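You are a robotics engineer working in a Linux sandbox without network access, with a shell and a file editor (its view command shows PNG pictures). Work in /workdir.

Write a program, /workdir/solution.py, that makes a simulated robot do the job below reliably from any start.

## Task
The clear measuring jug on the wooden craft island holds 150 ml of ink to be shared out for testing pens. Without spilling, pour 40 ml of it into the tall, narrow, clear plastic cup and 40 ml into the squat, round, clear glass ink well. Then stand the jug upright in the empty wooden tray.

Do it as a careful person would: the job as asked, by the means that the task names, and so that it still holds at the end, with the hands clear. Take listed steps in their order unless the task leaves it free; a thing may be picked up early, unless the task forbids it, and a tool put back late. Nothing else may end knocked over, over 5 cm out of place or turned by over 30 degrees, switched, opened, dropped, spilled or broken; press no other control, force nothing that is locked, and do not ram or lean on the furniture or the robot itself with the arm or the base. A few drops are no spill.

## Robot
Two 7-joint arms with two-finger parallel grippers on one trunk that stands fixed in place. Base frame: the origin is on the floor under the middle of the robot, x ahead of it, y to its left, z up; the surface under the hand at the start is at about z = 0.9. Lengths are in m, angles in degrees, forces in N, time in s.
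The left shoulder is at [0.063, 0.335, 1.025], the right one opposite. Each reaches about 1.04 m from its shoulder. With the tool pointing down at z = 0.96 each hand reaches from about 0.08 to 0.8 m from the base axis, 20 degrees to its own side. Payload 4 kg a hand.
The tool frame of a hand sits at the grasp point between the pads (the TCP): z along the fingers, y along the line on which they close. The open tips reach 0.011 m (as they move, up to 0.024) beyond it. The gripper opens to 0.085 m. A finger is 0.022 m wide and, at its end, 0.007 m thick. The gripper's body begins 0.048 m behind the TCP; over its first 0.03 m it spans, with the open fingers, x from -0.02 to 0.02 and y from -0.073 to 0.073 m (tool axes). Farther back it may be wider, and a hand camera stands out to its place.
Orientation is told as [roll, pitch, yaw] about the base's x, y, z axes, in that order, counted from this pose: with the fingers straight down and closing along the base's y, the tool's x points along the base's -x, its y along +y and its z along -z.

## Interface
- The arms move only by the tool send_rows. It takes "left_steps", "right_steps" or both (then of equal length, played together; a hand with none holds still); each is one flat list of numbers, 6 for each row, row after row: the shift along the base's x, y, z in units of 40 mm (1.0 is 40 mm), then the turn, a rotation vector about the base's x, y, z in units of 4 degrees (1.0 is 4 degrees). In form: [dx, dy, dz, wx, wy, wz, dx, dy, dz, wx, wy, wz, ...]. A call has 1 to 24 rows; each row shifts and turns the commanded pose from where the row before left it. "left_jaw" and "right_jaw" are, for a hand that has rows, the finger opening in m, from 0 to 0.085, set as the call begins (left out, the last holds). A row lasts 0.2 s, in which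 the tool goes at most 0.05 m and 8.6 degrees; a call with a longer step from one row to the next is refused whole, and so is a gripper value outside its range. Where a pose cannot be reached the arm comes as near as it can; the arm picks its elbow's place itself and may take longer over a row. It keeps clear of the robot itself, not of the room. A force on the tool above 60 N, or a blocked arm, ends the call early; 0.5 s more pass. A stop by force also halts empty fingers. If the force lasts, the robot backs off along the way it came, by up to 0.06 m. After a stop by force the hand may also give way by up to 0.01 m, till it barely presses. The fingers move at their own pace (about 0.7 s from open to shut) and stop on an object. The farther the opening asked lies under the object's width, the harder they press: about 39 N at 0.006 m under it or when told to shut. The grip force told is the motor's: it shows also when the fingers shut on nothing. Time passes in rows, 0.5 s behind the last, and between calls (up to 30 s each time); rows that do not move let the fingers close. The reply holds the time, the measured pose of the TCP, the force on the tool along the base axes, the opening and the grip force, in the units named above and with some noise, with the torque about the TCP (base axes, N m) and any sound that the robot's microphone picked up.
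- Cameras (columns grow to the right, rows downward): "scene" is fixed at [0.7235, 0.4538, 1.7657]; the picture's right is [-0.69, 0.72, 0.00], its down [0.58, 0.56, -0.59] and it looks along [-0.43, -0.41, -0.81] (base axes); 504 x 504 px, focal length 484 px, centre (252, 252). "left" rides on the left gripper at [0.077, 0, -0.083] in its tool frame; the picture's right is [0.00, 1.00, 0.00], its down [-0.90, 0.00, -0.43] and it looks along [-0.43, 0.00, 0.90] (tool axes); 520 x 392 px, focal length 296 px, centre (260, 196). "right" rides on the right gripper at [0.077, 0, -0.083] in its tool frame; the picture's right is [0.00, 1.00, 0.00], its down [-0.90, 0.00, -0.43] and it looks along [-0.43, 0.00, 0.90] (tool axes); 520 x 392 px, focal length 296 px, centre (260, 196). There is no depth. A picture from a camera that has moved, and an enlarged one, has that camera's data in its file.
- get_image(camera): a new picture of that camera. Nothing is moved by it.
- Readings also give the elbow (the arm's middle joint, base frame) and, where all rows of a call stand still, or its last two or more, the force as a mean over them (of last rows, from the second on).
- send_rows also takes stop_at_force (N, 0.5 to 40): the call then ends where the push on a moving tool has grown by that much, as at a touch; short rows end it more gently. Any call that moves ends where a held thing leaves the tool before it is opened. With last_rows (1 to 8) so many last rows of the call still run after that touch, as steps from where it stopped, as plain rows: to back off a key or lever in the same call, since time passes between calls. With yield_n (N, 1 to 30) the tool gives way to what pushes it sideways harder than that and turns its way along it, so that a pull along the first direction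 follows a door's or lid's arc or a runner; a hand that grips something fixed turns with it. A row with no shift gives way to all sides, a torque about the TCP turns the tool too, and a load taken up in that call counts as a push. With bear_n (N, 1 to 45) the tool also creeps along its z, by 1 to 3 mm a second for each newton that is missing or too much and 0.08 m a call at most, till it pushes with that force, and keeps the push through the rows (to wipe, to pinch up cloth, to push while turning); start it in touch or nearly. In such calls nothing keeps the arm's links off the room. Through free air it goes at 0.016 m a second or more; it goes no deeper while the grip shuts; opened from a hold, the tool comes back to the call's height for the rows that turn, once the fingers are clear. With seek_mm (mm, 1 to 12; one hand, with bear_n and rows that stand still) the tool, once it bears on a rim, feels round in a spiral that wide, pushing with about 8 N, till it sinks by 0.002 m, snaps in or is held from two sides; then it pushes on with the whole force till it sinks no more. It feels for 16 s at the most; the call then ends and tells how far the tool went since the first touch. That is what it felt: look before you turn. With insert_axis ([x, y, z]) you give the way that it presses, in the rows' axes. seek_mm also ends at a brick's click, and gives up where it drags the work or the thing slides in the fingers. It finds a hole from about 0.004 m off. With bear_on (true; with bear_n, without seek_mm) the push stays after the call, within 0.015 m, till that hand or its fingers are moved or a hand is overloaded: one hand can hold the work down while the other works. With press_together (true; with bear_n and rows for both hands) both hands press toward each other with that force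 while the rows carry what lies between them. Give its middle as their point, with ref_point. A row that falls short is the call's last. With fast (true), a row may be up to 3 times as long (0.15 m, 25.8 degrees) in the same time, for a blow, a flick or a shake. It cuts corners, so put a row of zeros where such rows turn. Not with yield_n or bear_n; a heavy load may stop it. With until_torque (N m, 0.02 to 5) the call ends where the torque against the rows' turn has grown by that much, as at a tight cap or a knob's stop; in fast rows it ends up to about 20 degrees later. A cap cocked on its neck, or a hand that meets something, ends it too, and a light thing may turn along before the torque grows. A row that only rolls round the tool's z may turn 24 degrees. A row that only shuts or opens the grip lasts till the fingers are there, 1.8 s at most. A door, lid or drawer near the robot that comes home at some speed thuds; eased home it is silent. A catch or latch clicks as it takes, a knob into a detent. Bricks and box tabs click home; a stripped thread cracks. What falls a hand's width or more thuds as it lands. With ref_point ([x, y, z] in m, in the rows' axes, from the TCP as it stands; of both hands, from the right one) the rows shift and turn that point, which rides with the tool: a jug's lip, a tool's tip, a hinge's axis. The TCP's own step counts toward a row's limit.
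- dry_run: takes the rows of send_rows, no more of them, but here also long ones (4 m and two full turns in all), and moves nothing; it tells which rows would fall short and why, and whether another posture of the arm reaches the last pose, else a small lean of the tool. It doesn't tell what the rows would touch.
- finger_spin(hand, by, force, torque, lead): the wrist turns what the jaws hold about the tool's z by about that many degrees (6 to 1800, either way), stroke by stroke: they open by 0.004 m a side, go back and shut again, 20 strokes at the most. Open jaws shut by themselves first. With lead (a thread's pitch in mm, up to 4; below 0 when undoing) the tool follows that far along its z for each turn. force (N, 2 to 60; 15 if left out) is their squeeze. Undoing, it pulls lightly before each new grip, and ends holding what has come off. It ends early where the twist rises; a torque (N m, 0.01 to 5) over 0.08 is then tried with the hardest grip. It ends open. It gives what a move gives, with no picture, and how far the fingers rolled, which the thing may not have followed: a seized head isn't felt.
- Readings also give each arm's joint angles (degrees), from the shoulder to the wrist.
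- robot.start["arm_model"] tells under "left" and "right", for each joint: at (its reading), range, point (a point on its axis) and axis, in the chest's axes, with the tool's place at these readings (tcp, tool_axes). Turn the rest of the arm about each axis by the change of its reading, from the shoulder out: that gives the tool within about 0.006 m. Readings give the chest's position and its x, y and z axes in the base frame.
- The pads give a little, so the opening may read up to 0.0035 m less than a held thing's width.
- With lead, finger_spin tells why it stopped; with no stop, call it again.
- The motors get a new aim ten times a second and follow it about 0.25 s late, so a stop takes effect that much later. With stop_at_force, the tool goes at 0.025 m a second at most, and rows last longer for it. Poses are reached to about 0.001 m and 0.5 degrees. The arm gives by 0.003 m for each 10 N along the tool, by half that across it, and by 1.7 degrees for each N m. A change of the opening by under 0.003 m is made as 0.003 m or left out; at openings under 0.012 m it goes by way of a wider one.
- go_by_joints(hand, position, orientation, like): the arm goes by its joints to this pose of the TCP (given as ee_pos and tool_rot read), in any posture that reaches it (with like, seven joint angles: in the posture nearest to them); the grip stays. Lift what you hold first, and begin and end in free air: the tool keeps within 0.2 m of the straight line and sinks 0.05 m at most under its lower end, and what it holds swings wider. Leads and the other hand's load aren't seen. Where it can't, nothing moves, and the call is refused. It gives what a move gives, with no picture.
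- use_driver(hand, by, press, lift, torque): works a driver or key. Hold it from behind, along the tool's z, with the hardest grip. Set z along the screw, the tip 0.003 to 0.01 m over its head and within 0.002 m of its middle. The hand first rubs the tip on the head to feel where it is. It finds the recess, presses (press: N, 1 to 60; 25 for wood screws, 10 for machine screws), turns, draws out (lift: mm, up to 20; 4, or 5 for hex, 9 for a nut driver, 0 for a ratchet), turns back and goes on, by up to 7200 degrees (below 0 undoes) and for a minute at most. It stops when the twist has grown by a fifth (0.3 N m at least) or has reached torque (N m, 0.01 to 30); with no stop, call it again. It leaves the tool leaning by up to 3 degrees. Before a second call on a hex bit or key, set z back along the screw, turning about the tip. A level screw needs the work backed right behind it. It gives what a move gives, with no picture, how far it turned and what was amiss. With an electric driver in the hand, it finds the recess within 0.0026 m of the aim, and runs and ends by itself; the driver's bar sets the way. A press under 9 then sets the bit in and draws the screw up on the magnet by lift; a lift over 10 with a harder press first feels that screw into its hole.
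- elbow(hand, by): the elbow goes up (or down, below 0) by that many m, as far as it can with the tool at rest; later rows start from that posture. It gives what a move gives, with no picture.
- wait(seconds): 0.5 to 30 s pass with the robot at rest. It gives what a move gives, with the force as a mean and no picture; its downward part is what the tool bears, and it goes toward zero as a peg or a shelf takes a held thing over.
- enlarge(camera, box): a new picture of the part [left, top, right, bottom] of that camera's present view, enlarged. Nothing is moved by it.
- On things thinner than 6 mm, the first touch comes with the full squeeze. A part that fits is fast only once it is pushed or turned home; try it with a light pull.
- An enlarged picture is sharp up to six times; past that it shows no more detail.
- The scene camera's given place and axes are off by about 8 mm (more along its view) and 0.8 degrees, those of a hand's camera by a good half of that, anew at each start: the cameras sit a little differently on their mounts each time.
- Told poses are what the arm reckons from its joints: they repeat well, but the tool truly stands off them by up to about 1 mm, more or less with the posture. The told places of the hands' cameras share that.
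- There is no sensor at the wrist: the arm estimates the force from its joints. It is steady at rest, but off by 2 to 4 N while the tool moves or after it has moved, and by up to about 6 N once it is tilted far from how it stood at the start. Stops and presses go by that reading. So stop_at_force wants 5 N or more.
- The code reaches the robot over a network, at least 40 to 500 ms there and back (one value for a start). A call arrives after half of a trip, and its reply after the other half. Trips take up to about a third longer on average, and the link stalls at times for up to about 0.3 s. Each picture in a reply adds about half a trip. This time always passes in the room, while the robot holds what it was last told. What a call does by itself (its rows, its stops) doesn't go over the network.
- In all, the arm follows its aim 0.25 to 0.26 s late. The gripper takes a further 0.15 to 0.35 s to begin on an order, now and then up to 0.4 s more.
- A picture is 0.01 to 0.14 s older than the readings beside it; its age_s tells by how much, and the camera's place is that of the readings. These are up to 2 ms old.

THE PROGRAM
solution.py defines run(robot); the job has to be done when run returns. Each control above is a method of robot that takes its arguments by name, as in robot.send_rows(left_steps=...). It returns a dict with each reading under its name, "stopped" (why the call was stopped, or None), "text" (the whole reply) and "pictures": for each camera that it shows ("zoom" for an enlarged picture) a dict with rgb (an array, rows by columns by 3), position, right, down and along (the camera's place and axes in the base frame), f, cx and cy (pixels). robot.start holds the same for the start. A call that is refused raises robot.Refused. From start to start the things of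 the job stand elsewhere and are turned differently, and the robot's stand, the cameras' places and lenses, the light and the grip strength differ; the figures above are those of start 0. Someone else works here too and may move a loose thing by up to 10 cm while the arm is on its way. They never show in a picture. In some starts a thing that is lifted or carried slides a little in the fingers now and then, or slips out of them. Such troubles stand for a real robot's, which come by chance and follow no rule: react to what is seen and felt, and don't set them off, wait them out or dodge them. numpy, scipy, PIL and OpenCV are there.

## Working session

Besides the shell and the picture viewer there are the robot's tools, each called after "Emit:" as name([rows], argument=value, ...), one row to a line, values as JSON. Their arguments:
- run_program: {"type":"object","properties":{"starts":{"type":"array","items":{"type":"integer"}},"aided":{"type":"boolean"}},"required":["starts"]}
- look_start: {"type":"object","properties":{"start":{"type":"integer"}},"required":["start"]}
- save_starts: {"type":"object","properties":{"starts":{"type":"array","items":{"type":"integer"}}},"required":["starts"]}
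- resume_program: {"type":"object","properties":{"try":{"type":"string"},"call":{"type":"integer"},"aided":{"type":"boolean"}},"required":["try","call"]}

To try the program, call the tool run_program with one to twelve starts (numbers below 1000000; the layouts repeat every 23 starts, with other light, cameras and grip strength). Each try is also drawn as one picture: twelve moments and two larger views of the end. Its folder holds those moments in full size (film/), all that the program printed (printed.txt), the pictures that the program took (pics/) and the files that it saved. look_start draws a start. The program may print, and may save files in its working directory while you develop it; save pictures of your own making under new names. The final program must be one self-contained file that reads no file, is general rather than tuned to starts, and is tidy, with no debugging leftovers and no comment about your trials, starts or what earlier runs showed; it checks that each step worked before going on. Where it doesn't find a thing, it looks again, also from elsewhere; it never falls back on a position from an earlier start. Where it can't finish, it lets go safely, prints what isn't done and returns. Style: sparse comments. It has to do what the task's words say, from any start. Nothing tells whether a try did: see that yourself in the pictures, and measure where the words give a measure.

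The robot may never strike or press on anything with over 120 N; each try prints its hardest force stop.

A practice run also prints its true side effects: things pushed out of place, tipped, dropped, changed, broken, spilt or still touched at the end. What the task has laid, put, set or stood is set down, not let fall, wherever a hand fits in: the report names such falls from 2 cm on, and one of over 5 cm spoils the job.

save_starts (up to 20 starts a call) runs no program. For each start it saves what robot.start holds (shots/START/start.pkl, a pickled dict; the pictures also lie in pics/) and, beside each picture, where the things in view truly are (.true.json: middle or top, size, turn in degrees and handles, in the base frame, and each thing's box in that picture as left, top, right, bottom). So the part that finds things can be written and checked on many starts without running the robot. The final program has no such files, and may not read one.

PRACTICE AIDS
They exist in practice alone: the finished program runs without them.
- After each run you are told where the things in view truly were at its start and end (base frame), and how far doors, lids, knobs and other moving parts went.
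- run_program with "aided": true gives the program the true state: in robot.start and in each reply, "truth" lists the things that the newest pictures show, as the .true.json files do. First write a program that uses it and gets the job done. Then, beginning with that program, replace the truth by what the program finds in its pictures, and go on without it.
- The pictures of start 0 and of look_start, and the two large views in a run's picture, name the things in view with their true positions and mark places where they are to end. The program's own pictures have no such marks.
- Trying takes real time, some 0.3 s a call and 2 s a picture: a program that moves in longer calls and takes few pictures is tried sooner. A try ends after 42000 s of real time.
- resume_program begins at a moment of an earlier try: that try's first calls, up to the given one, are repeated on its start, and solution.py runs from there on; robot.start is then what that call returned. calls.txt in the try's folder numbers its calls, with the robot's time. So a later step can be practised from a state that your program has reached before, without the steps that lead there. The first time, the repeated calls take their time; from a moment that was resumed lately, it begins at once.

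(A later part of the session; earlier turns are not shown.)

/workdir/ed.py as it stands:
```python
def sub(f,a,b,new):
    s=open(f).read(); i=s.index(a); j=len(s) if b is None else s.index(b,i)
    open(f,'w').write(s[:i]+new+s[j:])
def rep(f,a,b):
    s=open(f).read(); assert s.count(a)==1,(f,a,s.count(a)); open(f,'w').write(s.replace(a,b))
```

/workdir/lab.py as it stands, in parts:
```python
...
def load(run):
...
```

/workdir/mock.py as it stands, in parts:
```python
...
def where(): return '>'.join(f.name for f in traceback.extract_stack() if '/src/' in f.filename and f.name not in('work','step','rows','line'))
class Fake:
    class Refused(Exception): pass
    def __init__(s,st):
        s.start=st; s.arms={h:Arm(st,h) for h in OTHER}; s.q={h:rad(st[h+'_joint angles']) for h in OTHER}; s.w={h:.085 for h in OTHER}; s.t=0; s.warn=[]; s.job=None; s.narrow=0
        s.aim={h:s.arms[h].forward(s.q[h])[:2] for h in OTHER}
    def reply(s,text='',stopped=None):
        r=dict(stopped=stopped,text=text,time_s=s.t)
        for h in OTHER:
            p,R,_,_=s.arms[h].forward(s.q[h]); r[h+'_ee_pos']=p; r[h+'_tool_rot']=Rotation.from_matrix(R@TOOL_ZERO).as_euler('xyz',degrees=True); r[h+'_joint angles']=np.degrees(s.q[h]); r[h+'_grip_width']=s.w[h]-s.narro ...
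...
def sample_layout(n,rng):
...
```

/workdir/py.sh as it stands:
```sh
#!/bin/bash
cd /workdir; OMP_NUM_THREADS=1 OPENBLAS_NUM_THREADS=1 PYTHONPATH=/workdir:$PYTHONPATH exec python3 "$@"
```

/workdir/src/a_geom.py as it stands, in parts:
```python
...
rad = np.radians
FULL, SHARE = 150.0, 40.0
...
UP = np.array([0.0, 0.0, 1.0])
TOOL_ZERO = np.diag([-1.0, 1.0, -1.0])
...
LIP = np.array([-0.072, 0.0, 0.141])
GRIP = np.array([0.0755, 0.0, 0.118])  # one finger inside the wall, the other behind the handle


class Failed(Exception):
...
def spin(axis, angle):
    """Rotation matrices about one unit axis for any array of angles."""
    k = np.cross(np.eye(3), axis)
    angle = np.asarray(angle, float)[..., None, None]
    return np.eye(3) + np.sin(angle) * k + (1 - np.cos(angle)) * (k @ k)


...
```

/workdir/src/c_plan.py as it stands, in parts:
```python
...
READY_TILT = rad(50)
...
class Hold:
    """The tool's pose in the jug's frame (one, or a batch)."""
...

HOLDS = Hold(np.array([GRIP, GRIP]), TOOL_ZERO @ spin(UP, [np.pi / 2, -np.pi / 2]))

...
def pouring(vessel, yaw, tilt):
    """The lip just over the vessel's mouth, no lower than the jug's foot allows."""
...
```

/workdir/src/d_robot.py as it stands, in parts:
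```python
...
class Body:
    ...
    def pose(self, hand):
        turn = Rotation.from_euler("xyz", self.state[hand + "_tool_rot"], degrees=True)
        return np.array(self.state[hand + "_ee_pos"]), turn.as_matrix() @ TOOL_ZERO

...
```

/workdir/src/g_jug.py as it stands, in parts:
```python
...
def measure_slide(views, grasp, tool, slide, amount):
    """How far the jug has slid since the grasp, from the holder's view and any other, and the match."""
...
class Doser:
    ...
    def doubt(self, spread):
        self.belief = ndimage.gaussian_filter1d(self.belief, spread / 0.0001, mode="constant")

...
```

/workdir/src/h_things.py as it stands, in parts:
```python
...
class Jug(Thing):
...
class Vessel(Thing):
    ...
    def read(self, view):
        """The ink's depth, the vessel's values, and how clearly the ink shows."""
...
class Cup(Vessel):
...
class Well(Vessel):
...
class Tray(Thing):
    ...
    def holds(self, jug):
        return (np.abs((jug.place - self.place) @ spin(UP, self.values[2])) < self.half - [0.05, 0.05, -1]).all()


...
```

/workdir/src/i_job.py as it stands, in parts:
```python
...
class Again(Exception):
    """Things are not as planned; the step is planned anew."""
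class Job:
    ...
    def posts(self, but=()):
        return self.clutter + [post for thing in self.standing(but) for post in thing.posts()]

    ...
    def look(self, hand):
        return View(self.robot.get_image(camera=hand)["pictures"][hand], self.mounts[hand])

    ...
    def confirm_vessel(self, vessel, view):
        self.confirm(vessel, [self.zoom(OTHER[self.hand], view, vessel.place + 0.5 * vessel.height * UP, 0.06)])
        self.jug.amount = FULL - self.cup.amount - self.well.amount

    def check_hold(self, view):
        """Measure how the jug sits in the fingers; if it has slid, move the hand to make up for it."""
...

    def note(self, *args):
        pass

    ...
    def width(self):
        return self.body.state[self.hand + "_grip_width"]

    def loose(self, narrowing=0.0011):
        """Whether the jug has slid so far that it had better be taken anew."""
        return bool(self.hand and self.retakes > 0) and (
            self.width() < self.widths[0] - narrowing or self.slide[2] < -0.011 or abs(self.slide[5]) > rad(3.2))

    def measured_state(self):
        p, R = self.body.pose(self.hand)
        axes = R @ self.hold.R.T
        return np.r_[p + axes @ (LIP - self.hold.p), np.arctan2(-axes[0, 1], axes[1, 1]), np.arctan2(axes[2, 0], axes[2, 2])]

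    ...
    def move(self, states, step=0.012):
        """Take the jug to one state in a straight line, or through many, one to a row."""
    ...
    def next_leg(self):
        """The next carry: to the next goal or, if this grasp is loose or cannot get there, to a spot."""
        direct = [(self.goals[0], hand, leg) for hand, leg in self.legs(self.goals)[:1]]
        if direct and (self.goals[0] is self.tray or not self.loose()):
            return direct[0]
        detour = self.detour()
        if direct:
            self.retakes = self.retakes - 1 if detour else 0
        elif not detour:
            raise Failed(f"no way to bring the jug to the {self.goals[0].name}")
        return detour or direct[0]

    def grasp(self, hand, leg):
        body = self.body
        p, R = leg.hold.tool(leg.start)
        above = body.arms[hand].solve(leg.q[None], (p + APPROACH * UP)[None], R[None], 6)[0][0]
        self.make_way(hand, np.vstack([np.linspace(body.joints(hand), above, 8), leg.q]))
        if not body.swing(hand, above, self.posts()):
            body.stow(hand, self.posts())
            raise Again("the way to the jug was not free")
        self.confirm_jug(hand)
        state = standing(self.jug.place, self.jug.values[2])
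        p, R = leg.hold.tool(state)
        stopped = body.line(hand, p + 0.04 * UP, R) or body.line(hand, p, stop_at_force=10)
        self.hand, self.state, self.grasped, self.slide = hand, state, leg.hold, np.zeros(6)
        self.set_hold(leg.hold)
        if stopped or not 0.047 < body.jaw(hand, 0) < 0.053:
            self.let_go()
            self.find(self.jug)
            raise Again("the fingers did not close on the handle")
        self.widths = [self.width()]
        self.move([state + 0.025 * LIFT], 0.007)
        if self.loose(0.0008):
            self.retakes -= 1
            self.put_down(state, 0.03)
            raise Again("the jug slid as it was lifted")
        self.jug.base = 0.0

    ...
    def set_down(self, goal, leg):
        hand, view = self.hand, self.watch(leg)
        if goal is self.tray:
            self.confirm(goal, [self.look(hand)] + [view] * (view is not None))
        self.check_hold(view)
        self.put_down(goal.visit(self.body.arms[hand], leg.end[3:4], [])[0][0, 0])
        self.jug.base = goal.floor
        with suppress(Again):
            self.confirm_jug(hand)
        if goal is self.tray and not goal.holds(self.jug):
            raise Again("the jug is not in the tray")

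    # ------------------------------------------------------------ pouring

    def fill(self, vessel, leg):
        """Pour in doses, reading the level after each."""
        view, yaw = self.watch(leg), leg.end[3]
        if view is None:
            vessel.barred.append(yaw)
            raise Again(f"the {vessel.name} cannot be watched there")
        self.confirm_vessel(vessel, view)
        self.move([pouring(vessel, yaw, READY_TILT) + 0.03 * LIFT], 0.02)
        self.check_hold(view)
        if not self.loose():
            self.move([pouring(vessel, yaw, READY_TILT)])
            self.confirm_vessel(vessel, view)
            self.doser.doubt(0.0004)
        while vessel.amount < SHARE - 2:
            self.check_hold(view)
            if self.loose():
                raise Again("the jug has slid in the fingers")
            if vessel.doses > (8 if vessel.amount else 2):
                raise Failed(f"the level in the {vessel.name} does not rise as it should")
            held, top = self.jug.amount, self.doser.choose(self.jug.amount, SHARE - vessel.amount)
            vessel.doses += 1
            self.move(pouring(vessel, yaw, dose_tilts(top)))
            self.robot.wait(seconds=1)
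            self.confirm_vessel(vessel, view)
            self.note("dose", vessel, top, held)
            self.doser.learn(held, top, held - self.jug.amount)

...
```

View /workdir/tmp/a.png

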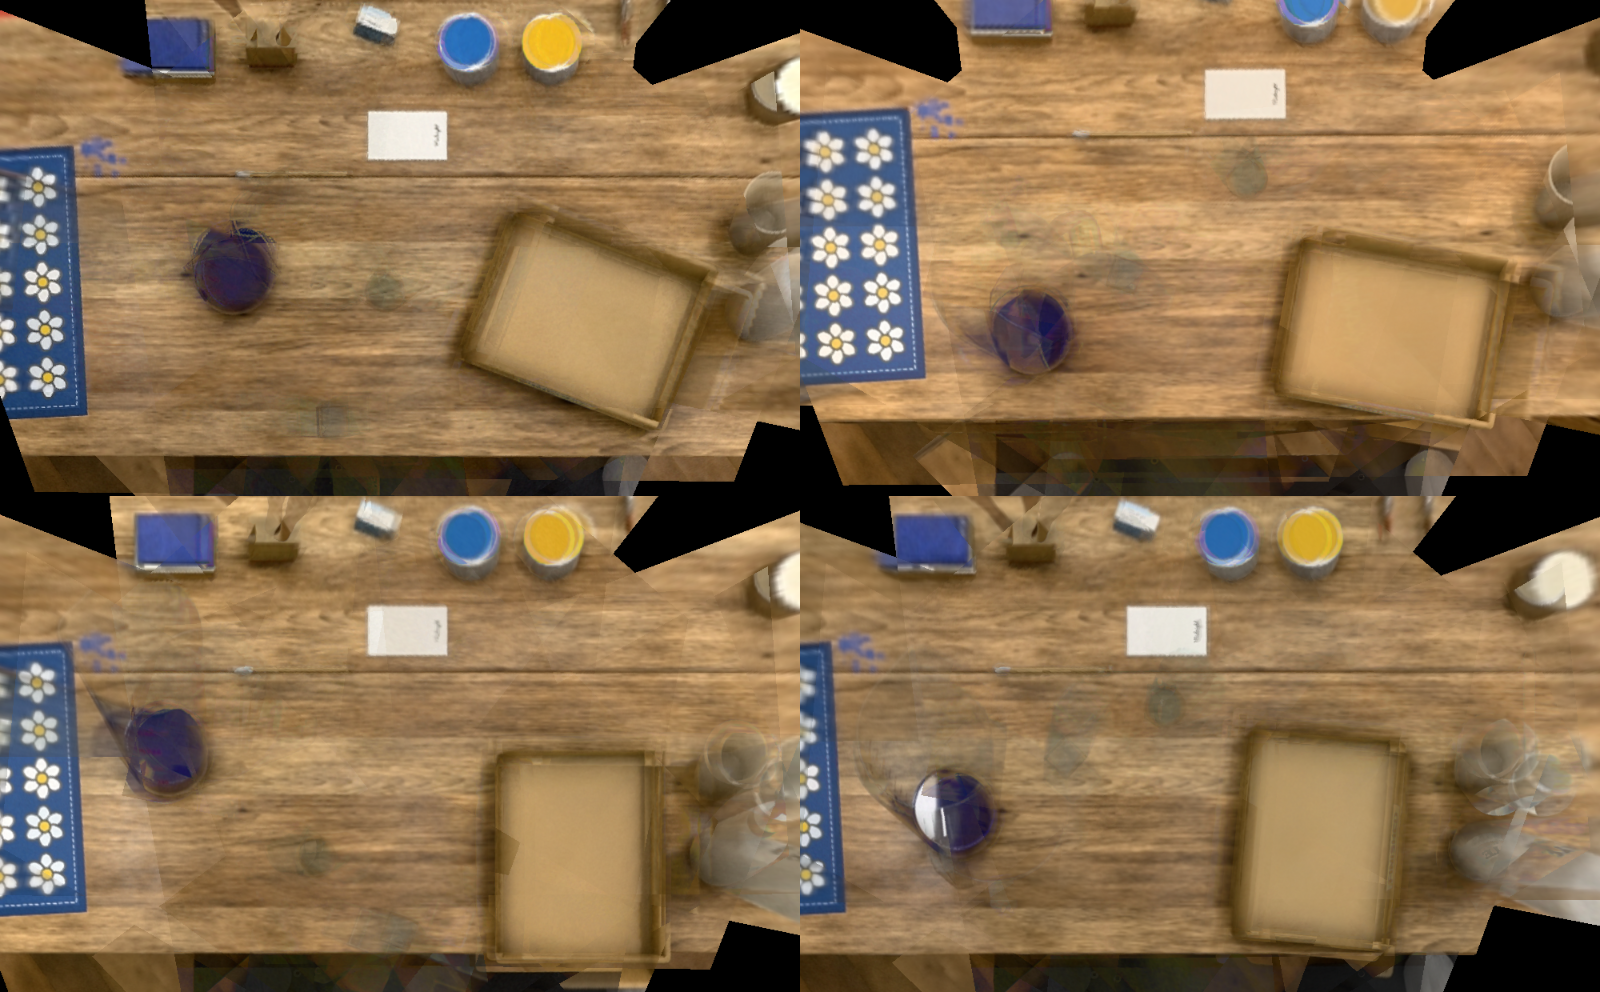

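```bash
cd /workdir && for f in runs/015_*/notes.txt; do echo -n "${f:14:3}: "; grep -E "touch|leg (spot|tray)" $f | awk '{ if($2=="leg") printf "%s ", $3; else printf "[%s %s] ", $3,$NF }'; echo; done; cat runs/015_start294/notes.txt | cut -c1-110; cat runs/015_start289/notes.txt | cut -c1-110 | sed -n 6,200p
```

```text
278: spot [stopped 0.0002] tray tray [stopped -0.0014] 
288: spot [stopped 0.0017] tray tray [stopped -0.002] 
289: spot [stopped -0.0017] spot [stopped -0.0002] spot [stopped 0.0028] spot [stopped -0.0025] tray [stopped -0.0024] 
290: spot [stopped 0.001] spot [stopped 0.0009] tray [stopped 0.001] 
291: tray [stopped 0.0003] 
292: tray [stopped -0.0012] 
293: spot [stopped 0.002] tray [stopped -0.0018] 
294: spot [stopped 0.0012] spot [stopped 0.0003] tray [stopped -0.0013] 
295: tray [stopped -0.0024] 
296: [stopped 0.0168] [stopped 0.0083] spot [stopped -0.0005] tray [stopped -0.0021] 
297: spot [stopped 0.0009] [stopped 0.0229] [stopped 0.0236] [stopped 0.0206] tray [stopped -0.0024] 
298: spot [stopped 0.0071] 
38 search jug 3,2,-150 m0.36
55 search jug 1,1,-0 m0.16
55 search tray -1,-0,-1 m0.59
55 search well 0,1,-0 m0.42
55 search cup 1,-0,-1 m0.38
55 leg cup left r3 c2.9
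74 confirm jug 2,-2,-1 m0.15
82 leg cup left r3 c2.9
100 confirm cup 1,1,-1 m0.17
101 hold z-4 p-0.1 y4.3 m0.16 tilt 49.9/52 e[-2  1 -1][-2  4 -3] w48.9
104 hold z-5 p-0.0 y3.9 m0.17 tilt 49.9/52 e[-1  2 -1][-2  4 -4] w48.9
104 leg spot left r1 c0.6
151 hold z-3 p-0.6 y2.1 m0.20 tilt 0.7/2 e[-1  1  0][-1  0 -2] w48.9
158 touch stopped in row 8 (left hand): the force on the too 0.0012
163 confirm jug -0,-1,1 m0.17
163 leg cup left r3 c1.7
178 confirm jug 0,1,-0 m0.18
185 leg cup left r3 c1.9
197 confirm cup -2,1,-1 m0.12
208 search cup -1,0,0 m0.30
208 leg cup left r3 c1.9
224 confirm cup -2,1,-0 m0.13
226 hold z-1 p0.9 y0.5 m0.19 tilt 49.0/50 e[0 0 0][ 0 -1 -1] w49.1
230 confirm cup -2,1,-0 m0.14
230 hold z-1 p0.4 y0.6 m0.20 tilt 50.6/51 e[ 0  0 -1][ 0  0 -1] w49.1
236 confirm cup -0,-1,-0 m0.37
236 dose 72.20 V150 +27.7 now 27.7 b81
236 hold z-2 p0.2 y0.6 m0.19 tilt 50.8/51 e[0 0 0][-1  0 -1] w49.1
245 confirm cup -0,-1,-0 m0.39
245 dose 72.30 V122 +22.9 now 50.6 b63
245 leg well left r2 c2.0
264 confirm well -2,1,-0 m0.25
266 hold z-3 p-2.6 y5.0 m0.17 tilt 53.5/53 e[0 0 0][1 0 1] w48.0
270 hold z-3 p-2.2 y5.0 m0.18 tilt 49.5/50 e[1 1 0][1 0 0] w48.0
270 leg spot left r1 c0.3
307 hold z-2 p-2.5 y5.1 m0.20 tilt 0.2/0 e[1 0 1][0 0 1] w48.0
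314 touch stopped in row 9 (left hand): the force on the too 0.0003
318 confirm jug 0,-1,-1 m0.15
318 leg well right r2 c0.6
335 confirm jug 0,0,1 m0.17
342 leg well right r2 c0.6
354 confirm well -1,-2,-0 m0.25
356 hold z1 p-0.3 y-0.7 m0.23 tilt 50.2/50 e[-1  1  0][-1  2  1] w49.1
360 confirm well -1,-2,0 m0.26
360 hold z1 p0.0 y-0.2 m0.24 tilt 49.6/50 e[-1  1  1][-1  2  1] w49.1
367 confirm well -0,-1,-0 m0.51
367 dose 75.40 V99 +13.7 now 13.7 b61
367 hold z0 p-0.2 y-0.3 m0.24 tilt 49.8/50 e[-1  1  0][-1  2  1] w49.1
376 confirm well -0,-1,-0 m0.50
376 dose 77.40 V86 +15.5 now 29.2 b75
376 hold z1 p-0.1 y-0.1 m0.24 tilt 49.8/50 e[-1  1  1][-2  2  0] w49.1
384 confirm well -0,-1,0 m0.49
384 dose 77.85 V70 +10.8 now 40.0 b79
384 leg tray right r1 c0.0
393 confirm tray 1,-1,-0 m0.35
393 hold z-1 p-2.1 y-3.0 m0.20 tilt 2.0/2 e[-1 -1  1][-2  4  1] w48.0
401 touch stopped in row 10 (right hand): the force on the t -0.0013
405 confirm jug 2,-1,0 m0.13
55 leg cup left r2 c2.5
76 confirm jug -1,2,-1 m0.14
83 leg cup left r2 c2.5
96 confirm cup 0,3,-3 m0.17
98 hold z-6 p-2.8 y3.1 m0.16 tilt 52.9/53 e[1 3 2][1 0 2] w48.0
104 confirm cup -0,2,-4 m0.16
104 hold z-5 p-2.9 y3.6 m0.17 tilt 50.1/50 e[1 2 2][0 0 3] w48.0
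110 confirm cup -0,4,-1 m0.32
110 dose 72.20 V150 +21.1 now 21.1 b81
110 hold z-5 p-2.7 y4.0 m0.18 tilt 50.3/50 e[1 2 3][0 1 2] w48.0
119 confirm cup -0,2,-2 m0.35
119 dose 72.10 V129 +7.9 now 28.9 b76
119 hold z-4 p-3.1 y3.0 m0.16 tilt 50.5/50 e[1 2 3][1 0 4] w48.0
128 confirm cup -0,2,-2 m0.35
128 dose 73.10 V121 +9.5 now 38.4 b79
128 leg spot left r1 c0.5
171 hold z-12 p-2.0 y7.3 m0.17 tilt 2.3/2 e[ 0  1 -2][-1  2 -3] w47.6
180 touch stopped in row 11 (left hand): the force on the to -0.0017
185 confirm jug -2,-1,1 m0.19
185 leg well right r2 c0.4
196 confirm jug -1,-1,-0 m0.17
219 search jug -1,1,-101 m0.30
230 search jug 0,-1,1 m0.13
230 leg well right r2 c0.3
245 confirm jug -1,-1,1 m0.18
253 leg well right r2 c0.3
269 confirm well 4,-1,-0 m0.18
271 hold z-4 p-3.2 y-5.3 m0.15 tilt 53.0/53 e[2 1 1][ 2 -4  0] w48.4
274 hold z-4 p-3.5 y-5.4 m0.17 tilt 50.2/50 e[ 3 -1  2][ 3 -5  2] w48.4
274 leg spot right r1 c0.6
306 hold z-9 p-3.1 y-0.2 m0.14 tilt 0.5/0 e[-1  3 -1][-1  8 -1] w48.0
314 touch stopped in row 9 (right hand): the force on the to -0.0002
319 confirm jug 2,-0,-0 m0.17
319 leg well right r2 c0.9
328 confirm jug 2,-0,-0 m0.17
336 leg well right r2 c1.0
353 confirm well 4,-2,0 m0.19
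355 hold z-1 p-3.7 y-3.3 m0.14 tilt 53.9/54 e[3 0 1][ 3 -4  1] w48.8
358 hold z-2 p-3.2 y-2.5 m0.14 tilt 49.6/51 e[2 0 1][ 1 -2  0] w48.8
358 leg spot right r1 c0.5
391 hold z-4 p-3.2 y0.4 m0.16 tilt 0.9/1 e[0 1 0][ 0  2 -2] w48.8
398 touch stopped in row 8 (right hand): the force on the to 0.0028
402 confirm jug 2,1,-0 m0.18
402 leg well right r2 c1.1
410 confirm jug 2,0,-0 m0.18
418 leg well right r2 c1.1
434 confirm well 4,-1,0 m0.20
436 hold z-7 p-2.2 y-3.3 m0.16 tilt 52.4/54 e[0 0 1][ 1 -1 -1] w48.4
440 hold z-5 p-3.4 y-4.9 m0.17 tilt 51.2/51 e[2 0 1][ 3 -5  1] w48.4
440 leg spot right r1 c0.7
476 hold z-13 p-3.0 y-10.9 m0.19 tilt 1.9/1 e[-1  1  1][-1  4  2] w44.9
484 touch stopped in row 7 (right hand): the held thing left -0.0025
507 search jug 1,2,-178 m0.31
524 search jug 1,-1,-1 m0.14
524 leg well right r2 c0.9
539 confirm jug 1,-0,0 m0.18
546 leg well right r2 c0.8
566 confirm well 4,-1,-0 m0.20
568 hold z-1 p-3.4 y-2.3 m0.15 tilt 53.0/53 e[3 0 1][ 3 -4  1] w48.8
572 confirm well 4,-1,-0 m0.20
572 hold z-2 p-2.5 y-1.4 m0.13 tilt 49.2/50 e[1 1 1][ 1 -2  0] w48.8
578 confirm well 3,-1,0 m0.50
578 dose 75.40 V112 +21.6 now 21.6 b81
578 hold z-2 p-2.4 y-1.4 m0.14 tilt 48.9/50 e[1 0 1][ 1 -2  0] w48.8
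587 confirm well 3,-1,0 m0.50
587 dose 75.15 V90 +7.5 now 29.1 b74
587 hold z-2 p-2.6 y-1.1 m0.14 tilt 49.0/50 e[0 0 1][ 1 -2  0] w48.8
595 confirm well 2,-1,0 m0.47
595 dose 76.45 V82 +16.2 now 45.3 b77
595 leg tray right r1 c0.0
613 confirm tray 1,-1,1 m0.29
613 hold z-10 p-3.2 y1.5 m0.12 tilt 0.1/1 e[-1 -1 -1][-1 -6 -1] w47.6
621 touch stopped in row 11 (right hand): the force on the t -0.0024
625 confirm jug 0,-1,-1 m0.15
```

```bash
cd /workdir && for f in runs/015_*/notes.txt; do echo -n "${f:14:3}: "; grep -E " (hold|touch|dose) " $f | awk '{ if($2=="hold") printf "%s%s%s%s ", $3,$4,$5,$NF; else if($2=="dose") printf "(%s) ",$5; else printf "| " }' | sed 's/w4/w/g' | cut -c1-420; echo; done
```

```text
278: z-1p0.6y-0.1w9.2 z-1p-0.1y0.2w9.2 (+29.9) z-1p0.0y-0.2w9.2 (+10.3) z1p-0.9y-0.0w9.2 z4p-2.4y-0.3w9.2 (+4.1) z-2p-0.0y0.0w9.2 (+16.7) z1p-0.6y0.0w9.2 (+10.5) z-1p-0.3y0.1w8.8 (+8.9) z-2p0.2y0.2w8.8 | z-1p0.5y-0.2w9.2 | 

288: z1p-0.7y-0.2w9.1 z1p-1.0y-0.4w9.1 (+20.3) z1p-1.2y-0.4w9.1 (+10.0) z1p-1.2y-0.2w9.1 (+10.4) z0p-0.6y-0.5w9.1 z0p-0.3y-0.5w8.8 (+18.7) z0p-0.9y-0.3w8.8 (+11.1) z-0p-0.3y-0.7w8.8 (+8.6) z-0p-1.0y-0.5w8.8 | z0p0.1y1.9w9.1 | 

289: z-6p-2.8y3.1w8.0 z-5p-2.9y3.6w8.0 (+21.1) z-5p-2.7y4.0w8.0 (+7.9) z-4p-3.1y3.0w8.0 (+9.5) z-12p-2.0y7.3w7.6 | z-4p-3.2y-5.3w8.4 z-4p-3.5y-5.4w8.4 z-9p-3.1y-0.2w8.0 | z-1p-3.7y-3.3w8.8 z-2p-3.2y-2.5w8.8 z-4p-3.2y0.4w8.8 | z-7p-2.2y-3.3w8.4 z-5p-3.4y-4.9w8.4 z-13p-3.0y-10.9w4.9 | z-1p-3.4y-2.3w8.8 z-2p-2.5y-1.4w8.8 (+21.6) z-2p-2.4y-1.4w8.8 (+7.5) z-2p-2.6y-1.1w8.8 (+16.2) z-10p-3.2y1.5w7.6 | 

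290: z-3p-2.4y3.8w8.4 z-2p-2.9y2.0w8.4 z-3p-2.8y3.0w8.4 | z-14p-3.3y4.5w8.0 z-15p-3.0y5.4w8.0 z-15p-3.0y5.6w7.6 | z-2p-0.8y0.5w8.8 z-0p-1.2y-0.0w8.8 (+24.4) z-0p-1.0y-0.1w8.8 (+6.5) z-1p-1.2y-0.0w8.8 (+9.1) z-1p-1.5y0.1w8.8 z1p-1.5y0.3w8.8 (+22.9) z-5p-2.2y-2.0w8.4 (+4.2) z-5p-2.0y-2.5w8.4 (+9.0) z-5p-2.2y-2.8w8.4 (+3.5) z-6p-1.2y-2.4w7.2 | 

291: z2p-1.2y-0.2w9.1 z2p-1.0y-0.4w9.1 (+16.7) z1p-1.0y-0.2w9.1 (+12.6) z3p-1.3y-0.2w9.1 (+12.3) z1p-1.1y-0.2w9.1 z0p-0.7y0.3w9.1 (+18.6) z1p-0.8y-0.0w9.1 (+11.8) z1p-0.7y0.4w8.8 (+8.4) z1p-1.1y-0.3w8.8 | 

292: z-0p-0.4y0.8w8.8 z-0p-0.6y0.3w8.8 (+25.8) z-0p-0.9y0.2w8.8 (+13.2) z1p-0.5y0.2w8.8 z0p-0.6y-0.2w8.8 (+19.5) z-0p-0.7y-0.2w8.8 (+11.2) z0p-1.0y-0.1w8.8 (+7.8) z-1p0.4y-0.0w8.8 | 

293: z-2p-5.3y-0.0w8.7 z-1p-4.9y0.2w8.7 (+15.1) z-2p-3.5y0.5w8.7 (+15.8) z-2p-4.1y0.2w8.7 (+8.5) z-7p-2.6y-0.7w8.5 z-7p-2.6y-0.8w8.5 (+22.1) z-7p-2.6y-0.8w8.5 (+7.5) z-9p-2.2y-3.9w7.5 z-10p-2.3y-3.3w7.5 | z1p-1.5y1.1w8.7 z1p-1.7y1.5w8.7 (+12.9) z-6p-4.1y7.5w7.3 | 

294: z-4p-0.1y4.3w8.9 z-5p-0.0y3.9w8.9 z-3p-0.6y2.1w8.9 | z-1p0.9y0.5w9.1 z-1p0.4y0.6w9.1 (+27.7) z-2p0.2y0.6w9.1 (+22.9) z-3p-2.6y5.0w8.0 z-3p-2.2y5.0w8.0 z-2p-2.5y5.1w8.0 | z1p-0.3y-0.7w9.1 z1p0.0y-0.2w9.1 (+13.7) z0p-0.2y-0.3w9.1 (+15.5) z1p-0.1y-0.1w9.1 (+10.8) z-1p-2.1y-3.0w8.0 | 

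295: z1p-1.1y0.1w9.1 z1p-1.1y0.1w9.1 (+14.2) z2p-1.7y-0.4w9.1 (+17.8) z1p-1.5y-0.5w9.1 (+7.8) z-0p0.2y-0.5w9.1 z0p-0.1y-0.4w9.1 (+27.2) z-3p-1.8y-1.2w8.8 (+13.8) z-6p-1.7y-4.2w8.0 | 

296: | | z-1p-2.4y4.4w8.3 z0p-2.5y3.8w8.3 z1p-2.5y2.9w8.3 | z-8p-2.6y2.5w8.3 z-6p-3.5y0.2w8.3 (+25.0) z-6p-3.6y0.1w8.3 (+6.2) z-6p-3.5y0.5w8.3 (+9.6) z-6p-3.5y0.1w8.3 z-6p-3.6y0.4w8.3 (+18.0) z-6p-3.6y0.4w8.3 (+11.4) z-7p-3.6y0.4w8.3 (+9.9) z-13p-3.3y-1.4w8.3 | 

297: z-4p-2.0y2.5w8.3 z-4p-2.3y1.8w8.3 (+27.6) z-5p-1.9y4.6w7.9 z-7p-1.3y3.9w7.9 | | | | z-3p-1.3y-0.2w9.0 z-5p0.2y0.2w9.0 (+16.8) z-2p-2.8y-0.1w9.0 z-2p-2.6y-0.0w9.0 (+20.0) z-2p-3.1y-0.1w9.0 (+10.9) z-2p-2.9y0.0w9.0 (+7.6) z-5p-3.5y-0.4w8.3 | 

298: z-4p-2.6y-0.1w8.8 z-5p-2.5y-0.2w8.8 (+21.1) z-4p-2.4y-0.2w8.8 (+12.1) z-4p-2.7y-0.2w8.8 (+4.6) z-7p-2.0y1.6w8.4 (+1.5) z-10p-2.1y4.8w7.6 | 
```

```bash
cd /workdir && cat > tmp/s3.py <<'E'
import pickle,sys,numpy as np
for n in sys.argv[1:]:
    L=pickle.load(open(f'runs/015_start{n}/log.pkl','rb')); print('==',n); last=None; t0=0
    for tag,k,r in L:
        if 'left_grip_width' not in r: continue
        h=[h for h in('left','right') if r[h+'_grip_width']<.06]
        w=round(r[h[0]+'_grip_width']*1000,1) if h else None
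        if w!=last:
            nr=len(k.get((h or ['left'])[0]+'_steps',[]))//6
            print(' %.0f-%.0f %s r%d w%s z%.3f F%s'%(t0,r['time_s'],tag[:4],nr,w,r[(h or ['left'])[0]+'_ee_pos'][2],r[(h or ['left'])[0]+'_grip_force']),end=';')
        last=w; t0=r['time_s']
    print()
E
python3 tmp/s3.py 296 297 290 289 294 293
```

```text
== 296
 77-79 send r1 w49.2 z1.018 F41.5; 79-81 send r6 w48.3 z1.043 F41.4; 83-84 send r1 wNone z1.035 F0.1; 95-97 send r1 w49.2 z1.018 F40.1; 97-99 send r6 w48.3 z1.043 F37.8; 102-104 send r1 wNone z1.024 F0.0; 115-118 send r1 w49.2 z1.018 F41.3; 124-129 send r22 w48.3 z1.182 F39.1; 184-185 send r1 wNone z1.019 F0.1; 198-200 send r1 w49.2 z1.019 F40.9; 206-210 send r14 w48.9 z1.183 F40.7; 215-217 send r4 w48.3 z1.136 F38.4; 321-323 send r1 wNone z1.037 F0.0;
== 297
 78-81 send r1 w49.3 z1.018 F38.1; 82-84 send r24 w38.8 z1.072 F0.0; 84-86 send r0 wNone z1.267 F0.0; 134-136 send r1 w49.3 z1.018 F38.8; 138-144 send r24 w49.0 z1.128 F37.1; 153-155 send r4 w48.3 z1.137 F36.2; 159-167 send r19 w47.9 z1.109 F35.1; 216-217 send r0 wNone z1.091 F0.0; 242-244 send r1 w49.3 z1.018 F38.2; 244-247 send r6 w48.3 z1.043 F38.3; 248-251 send r0 wNone z1.267 F0.0; 268-270 send r1 w49.3 z1.018 F38.2; 270-272 send r6 w48.3 z1.043 F37.8; 274-275 send r0 wNone z1.267 F0.0; 293-295 send r1 w49.3 z1.018 F38.0; 295-298 send r6 w48.3 z1.043 F37.6; 299-301 send r0 wNone z1.267 F0.0; 318-320 send r1 w49.3 z1.018 F38.8; 322-326 send r14 w49.0 z1.183 F36.8; 392-397 send r18 w48.3 z1.076 F36.1; 409-410 send r0 wNone z1.091 F0.1;
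== 290
 79-81 send r1 w49.2 z1.018 F23.6; 81-83 send r6 w48.8 z1.043 F22.5; 89-92 send r10 w48.4 z1.182 F21.7; 146-148 send r1 wNone z1.021 F0.1; 164-166 send r1 w49.2 z1.018 F23.7; 166-168 send r6 w48.8 z1.043 F23.5; 172-175 send r14 w48.0 z1.182 F21.4; 184-219 send r16 w47.6 z1.087 F20.7; 230-231 send r1 wNone z1.033 F0.1; 247-249 send r1 w49.2 z1.018 F23.5; 249-251 send r6 w48.8 z1.043 F23.1; 315-322 send r19 w48.4 z1.082 F21.8; 343-351 send r19 w47.2 z1.085 F19.0; 367-368 send r1 wNone z1.035 F0.1;
== 289
 79-81 send r1 w49.1 z1.019 F42.1; 91-96 go_b r0 w48.8 z1.182 F39.9; 96-98 send r4 w48.0 z1.137 F37.8; 161-167 send r24 w47.6 z1.077 F35.9; 180-181 send r1 wNone z1.027 F0.1; 199-201 send r1 w49.1 z1.018 F43.6; 201-203 send r6 w34.7 z1.043 F2.2; 203-205 send r0 wNone z1.266 F0.1; 249-251 send r1 w49.1 z1.018 F43.4; 253-256 send r14 w48.4 z1.183 F40.7; 293-299 send r24 w48.0 z1.087 F39.3; 314-316 send r0 wNone z1.080 F0.1; 332-334 send r1 w49.1 z1.019 F44.8; 340-346 send r24 w48.8 z1.182 F42.6; 398-399 send r0 wNone z1.080 F0.0; 414-416 send r1 w49.1 z1.018 F43.6; 416-418 send r6 w48.8 z1.043 F41.6; 418-424 send r24 w48.4 z1.182 F40.4; 463-469 send r24 w44.9 z1.081 F42.6; 482-484 send r16 w34.7 z1.028 F0.4; 484-485 send r0 wNone z1.080 F0.1; 543-545 send r1 w49.1 z1.018 F43.6; 546-552 send r24 w48.8 z1.183 F41.4; 602-606 send r18 w47.6 z1.074 F37.6; 621-622 send r0 wNone z1.118 F0.1;
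== 294
 78-80 send r1 w49.1 z1.018 F40.6; 88-94 send r24 w48.9 z1.183 F38.2; 158-160 send r1 wNone z1.023 F0.0; 181-183 send r1 w49.1 z1.018 F40.9; 238-245 send r19 w48.9 z1.106 F38.6; 257-261 send r18 w48.0 z1.182 F36.6; 314-315 send r1 wNone z1.021 F0.1; 338-340 send r1 w49.1 z1.018 F41.3; 377-384 send r19 w48.4 z1.082 F38.4; 386-391 send r18 w48.0 z1.071 F37.0; 401-402 send r0 wNone z1.118 F0.0;
== 293
 84-86 send r1 w49.2 z1.018 F25.4; 86-88 send r6 w48.7 z1.043 F24.5; 136-146 send r19 w48.5 z1.109 F23.7; 178-187 send r19 w47.5 z1.087 F22.0; 229-231 send r16 w47.3 z1.028 F25.3; 231-233 send r1 wNone z1.028 F0.1; 248-250 send r1 w49.2 z1.018 F25.2; 250-252 send r6 w48.7 z1.043 F25.0; 273-281 send r19 w48.5 z1.083 F23.1; 288-294 send r24 w47.5 z1.097 F21.9; 294-296 send r10 w47.3 z1.072 F20.9; 313-314 send r1 wNone z1.033 F0.0;
```

```bash
cd /workdir && cat > tmp/s4.py <<'E'
import pickle,sys,glob,numpy as np
for f in sorted(glob.glob('runs/01[2345]_*/log.pkl')):
    L=pickle.load(open(f,'rb')); last={}; t=0; st=None; out=[]; held=False
    for tag,k,r in L:
        if 'time_s' in r and 'left_ee_pos' in r: t=r['time_s']; st=r
        if st and min(st['left_grip_width'],st['right_grip_width'])<.06: held=True
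        for x in r.get('truth',[]):
            n=x['name']
            if 'centre' not in x or (n=='measuring jug' and held): continue
            c=np.array(x['centre'])
            if n in last and np.linalg.norm(c-last[n][0])>.015: out.append('%s %s->%s t%.0f-%.0f held=%s'%(n,last[n][0][:2],c[:2],last[n][1],t,held))
            last[n]=c,t
    print(f[5:17],'T%.0f'%t,out,end='\n' if out else ' ')
E
python3 tmp/s4.py
```

```text
012_start46/ T127 [] 012_start47/ T154 [] 012_start48/ T71 [] 012_start49/ T120 [] 012_start50/ T124 [] 012_start51/ T114 [] 012_start53/ T64 [] 012_start56/ T38 [] 013_start230 T280 [] 013_start231 T195 [] 013_start232 T685 [] 013_start233 T250 [] 013_start234 T188 [] 013_start235 T246 [] 013_start236 T212 [] 013_start237 T213 [] 013_start238 T234 [] 013_start239 T235 [] 013_start240 T247 [] 013_start241 T233 [] 014_start253 T123 [] 014_start254 T150 [] 014_start255 T140 [] 014_start256 T169 [] 014_start257 T132 [] 014_start258 T190 [] 014_start259 T184 [] 014_start260 T189 [] 014_start261 T155 [] 014_start262 T171 [] 014_start263 T147 ['pen cup [ 0.486 -0.152]->[ 0.456 -0.123] t134-142 held=True']
014_start264 T177 [] 015_start278 T276 [] 015_start288 T283 [] 015_start289 T635 [] 015_start290 T379 [] 015_start291 T242 [] 015_start292 T219 [] 015_start293 T328 [] 015_start294 T411 [] 015_start295 T210 [] 015_start296 T332 [] 015_start297 T420 [] 015_start298 T455 [] 
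```

```bash
cd /workdir && cp -r src tmp/src_015 && cat tmp/h13.py | head -40; python3 - <<'E'
import pickle
D=pickle.load(open('/workdir/tmp/holds.pkl','rb')); print(len(D)); print({k:type(v) for k,v in D[0].items()})
E
```

```text
exec(open('tmp/h10.py').read().split("def prof")[0])
def base(d):
    t=time.process_time(); r=measure_slide(d['views'],d['g'],d['tool'],np.zeros(6),d['V']); return (*r,time.process_time()-t)
def solo(d): return measure_slide(d['views'][:1],d['g'],d['tool'],np.zeros(6),d['V'])
if __name__=='__main__':
    with mp.Pool(2) as p: R=p.map(base,S); R1=p.map(solo,S)
    A=report(R); report(R1); print('time',np.mean([r[2] for r in R]),'min match',min(r[1] for r in R),min(r[1] for r in R1),'mean',A.mean(0))
    for d,r,a in zip(S,R,A):
        if np.abs(a[:3]).max()>3.3 or abs(a[4])>1.3: print(d['run'],'tilt %.0f'%np.degrees(d['tilt']),fmt(d['true']),'|',fmt(r[0]),'m%.2f'%r[1],a[:3].round(1))
137
{'run': <class 'str'>, 'w': <class 'float'>, 'w0': <class 'float'>, 'V': <class 'int'>, 'tool': <class 'tuple'>, 'g': <class 'tuple'>, 'true': <class 'numpy.ndarray'>, 'tilt': <class 'numpy.float64'>, 'views': <class 'list'>}
```

```bash
cd /workdir && cat > tmp/h14.py <<'E'
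exec(open('tmp/h10.py').read().split("def prof")[0])
def solo(d): return measure_slide(d['views'][:1],d['g'],d['tool'],np.zeros(6),d['V'])
if __name__=='__main__':
    S=[d for d in S if d['tilt']<.2]
    with mp.Pool(2) as p: R=p.map(solo,S)
    print(' '.join('%.0f/%.0f(%.2f)'%(d['true'][2]*1e3,r[0][2]*1e3,r[1]) for d,r in zip(S,R)))
E
./py.sh tmp/h14.py
```

```text
0/-2(0.13) -6/-2(0.14) -1/-3(0.17) -5/-1(0.14) -6/-5(0.17) 0/-2(0.13) -8/-4(0.15) -2/-1(0.17) -0/5(0.13) -2/-2(0.13) -1/3(0.16) -6/-4(0.15) -1/-1(0.19)
```

```bash
cd /workdir && cat > tmp/e1.py <<'E'
from ed import *
rep('src/c_plan.py','HOLDS = Hold(np.array([GRIP, GRIP]), TOOL_ZERO @ spin(UP, [np.pi / 2, -np.pi / 2]))',
 'HOLDS = Hold(np.array([GRIP, GRIP]), spin([0, 1, 0], GRIP_LEAN) @ TOOL_ZERO @ spin(UP, [np.pi / 2, -np.pi / 2]))')
rep('src/a_geom.py','the other behind the handle\n','the other behind the handle\nGRIP_LEAN = rad(3)  # so that the pads lie flat on the tapering jug\n')
f='src/i_job.py'
sub(f,'    def loose(','    def measured_state','''    def looseness(self):
        """How far the jug has slid: above 1 the grasp is not fit for another carry, above 2 for nothing."""
        if not self.hand or self.retakes <= 0:
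            return 0.0
        return max((self.widths[0] - self.width()) / 0.00075, -self.slide[2] / 0.008, abs(self.slide[5]) / rad(3.2))

''')
rep(f,'or not self.loose()):','or self.looseness() < 1):')
rep(f,'''        if self.loose(0.0008):
            self.retakes -= 1
''','''        slide, _ = measure_slide([self.look(hand)], leg.hold, body.pose(hand), self.slide, self.jug.amount)
        if self.width() < self.widths[0] - 0.001 or slide[2] < -0.012:
''')
rep(f,'        if not self.loose():\n','        if self.looseness() < 2:\n')
rep(f,'            if self.loose():\n','            if self.looseness() >= 2:\n')
E
./py.sh tmp/e1.py && ./py.sh mock.py "[48,71,82,118,93,132,139]"
```

```text
48 CRASH rt[3]]
             ~~~~~~~~^^^^^^^^^^^^^^^^^^^^^^^^^^^^^^^^^^^^^^^^^
  File "/workdir/src/f_fit.py", line 74, in evidence
    a, b, share, outward = trace(view, corners, lines)
                           ~~~~~^^^^^^^^^^^^^^^^^^^^^^
  File "/workdir/src/f_fit.py", line 57, in trace
    pixels = view.project(corners)
             ^^^^^^^^^^^^
AttributeError: 'int' object has no attribute 'project'
 cupL2 mv: t45 cpu6  
71 CRASH rt[3]]
             ~~~~~~~~^^^^^^^^^^^^^^^^^^^^^^^^^^^^^^^^^^^^^^^^^
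  File "/workdir/src/f_fit.py", line 74, in evidence
    a, b, share, outward = trace(view, corners, lines)
                           ~~~~~^^^^^^^^^^^^^^^^^^^^^^
  File "/workdir/src/f_fit.py", line 57, in trace
    pixels = view.project(corners)
             ^^^^^^^^^^^^
AttributeError: 'int' object has no attribute 'project'
 cupL2 mv: t48 cpu4  
82 CRASH rt[3]]
             ~~~~~~~~^^^^^^^^^^^^^^^^^^^^^^^^^^^^^^^^^^^^^^^^^
  File "/workdir/src/f_fit.py", line 74, in evidence
    a, b, share, outward = trace(view, corners, lines)
                           ~~~~~^^^^^^^^^^^^^^^^^^^^^^
  File "/workdir/src/f_fit.py", line 57, in trace
    pixels = view.project(corners)
             ^^^^^^^^^^^^
AttributeError: 'int' object has no attribute 'project'
 cupL2 mv: t46 cpu6  
118 CRASH rt[3]]
             ~~~~~~~~^^^^^^^^^^^^^^^^^^^^^^^^^^^^^^^^^^^^^^^^^
  File "/workdir/src/f_fit.py", line 74, in evidence
    a, b, share, outward = trace(view, corners, lines)
                           ~~~~~^^^^^^^^^^^^^^^^^^^^^^
  File "/workdir/src/f_fit.py", line 57, in trace
    pixels = view.project(corners)
             ^^^^^^^^^^^^
AttributeError: 'int' object has no attribute 'project'
 cupL1 mv: t43 cpu4  
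93 FAILED no way to bring the jug to the cup  mv: t36 cpu2  
132 FAILED no way to bring the jug to the cup  mv: t37 cpu2  
139 FAILED no way to bring the jug to the cup  mv: t36 cpu2  
failed 7 of 7
```

```bash
cd /workdir && cat > tmp/e2.py <<'E'
from ed import *
f='src/i_job.py'
rep(f,'''        self.check_hold(view)
        if self.looseness() < 2:
            self.move([pouring(vessel, yaw, READY_TILT)])
            self.confirm_vessel(vessel, view)
            self.doser.doubt(0.0004)
        while vessel.amount < SHARE - 2:
            self.check_hold(view)
            if self.looseness() >= 2:
                raise Again("the jug has slid in the fingers")
''','''        self.check_firm(view)
        self.move([pouring(vessel, yaw, READY_TILT)])
        self.confirm_vessel(vessel, view)
        self.doser.doubt(0.0004)
        while vessel.amount < SHARE - 2.5:
            self.check_firm(view)
''')
rep(f,'''    def note(self''','''    def check_firm(self, view):
        self.check_hold(view)
        if self.looseness() > 2:
            raise Again("the jug has slid in the fingers")

    def note(self''')
rep('mock.py','class Fake:','def measure_slide(v,g,t,s,a): return s,.2\nimport lab; lab.measure_slide=measure_slide\nclass Fake:')
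E
./py.sh tmp/e2.py && cat > tmp/m1.py <<'E'
from mock import *
def pic(n):
    rng=np.random.default_rng(n); T,st,true,tall=sample_layout(n,rng)
    im=np.full((420,560,3),255,np.uint8); P=lambda x,y:(int(280-y*500),int(400-x*500))
    for t in (Jug(),Cup(),Well(),Tray()):
        t.values=true[t.name]
        for x,y,r,_ in t.posts(): cv2.circle(im,P(x,y),int(r*500),dict(jug=(200,0,0),cup=(0,0,255),tray=(0,150,200)).get(t.name,(0,160,0)),1)
    for x,y,r,_ in tall: cv2.circle(im,P(x,y),int(r*500),(90,90,90),1)
    for s in(1,-1): cv2.circle(im,P(.063,s*.335),6,0,-1)
    cv2.putText(im,str(n),(10,30),0,1,0); return im
ims=[pic(n) for n in eval(sys.argv[1])]; ims+=[ims[0]*0]*(-len(ims)%4)
cv2.imwrite('tmp/a.png',cv2.resize(np.vstack([np.hstack(ims[k:k+4]) for k in range(0,len(ims),4)]),None,fx=.7,fy=.7,interpolation=cv2.INTER_AREA))
E
./py.sh tmp/m1.py "[48,71,82,118,93,132,139]"; ./py.sh mock.py "[48,71,82,118]"
```

```text
48 FAILED the right arm could not make way cupL2 cup2 mv: t61 cpu7  
71 FAILED the right arm could not make way cupL2 cup2 mv: t65 cpu5  
82 ok cupL2 cup2 well1 spot1 trayR1 tray1 mv: t162 cpu25  
118 ok cupL1 cup1 spot1 wellR2 well2 tray1 tray1 mv:tray t189 cpu35  
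failed 2 of 4
```

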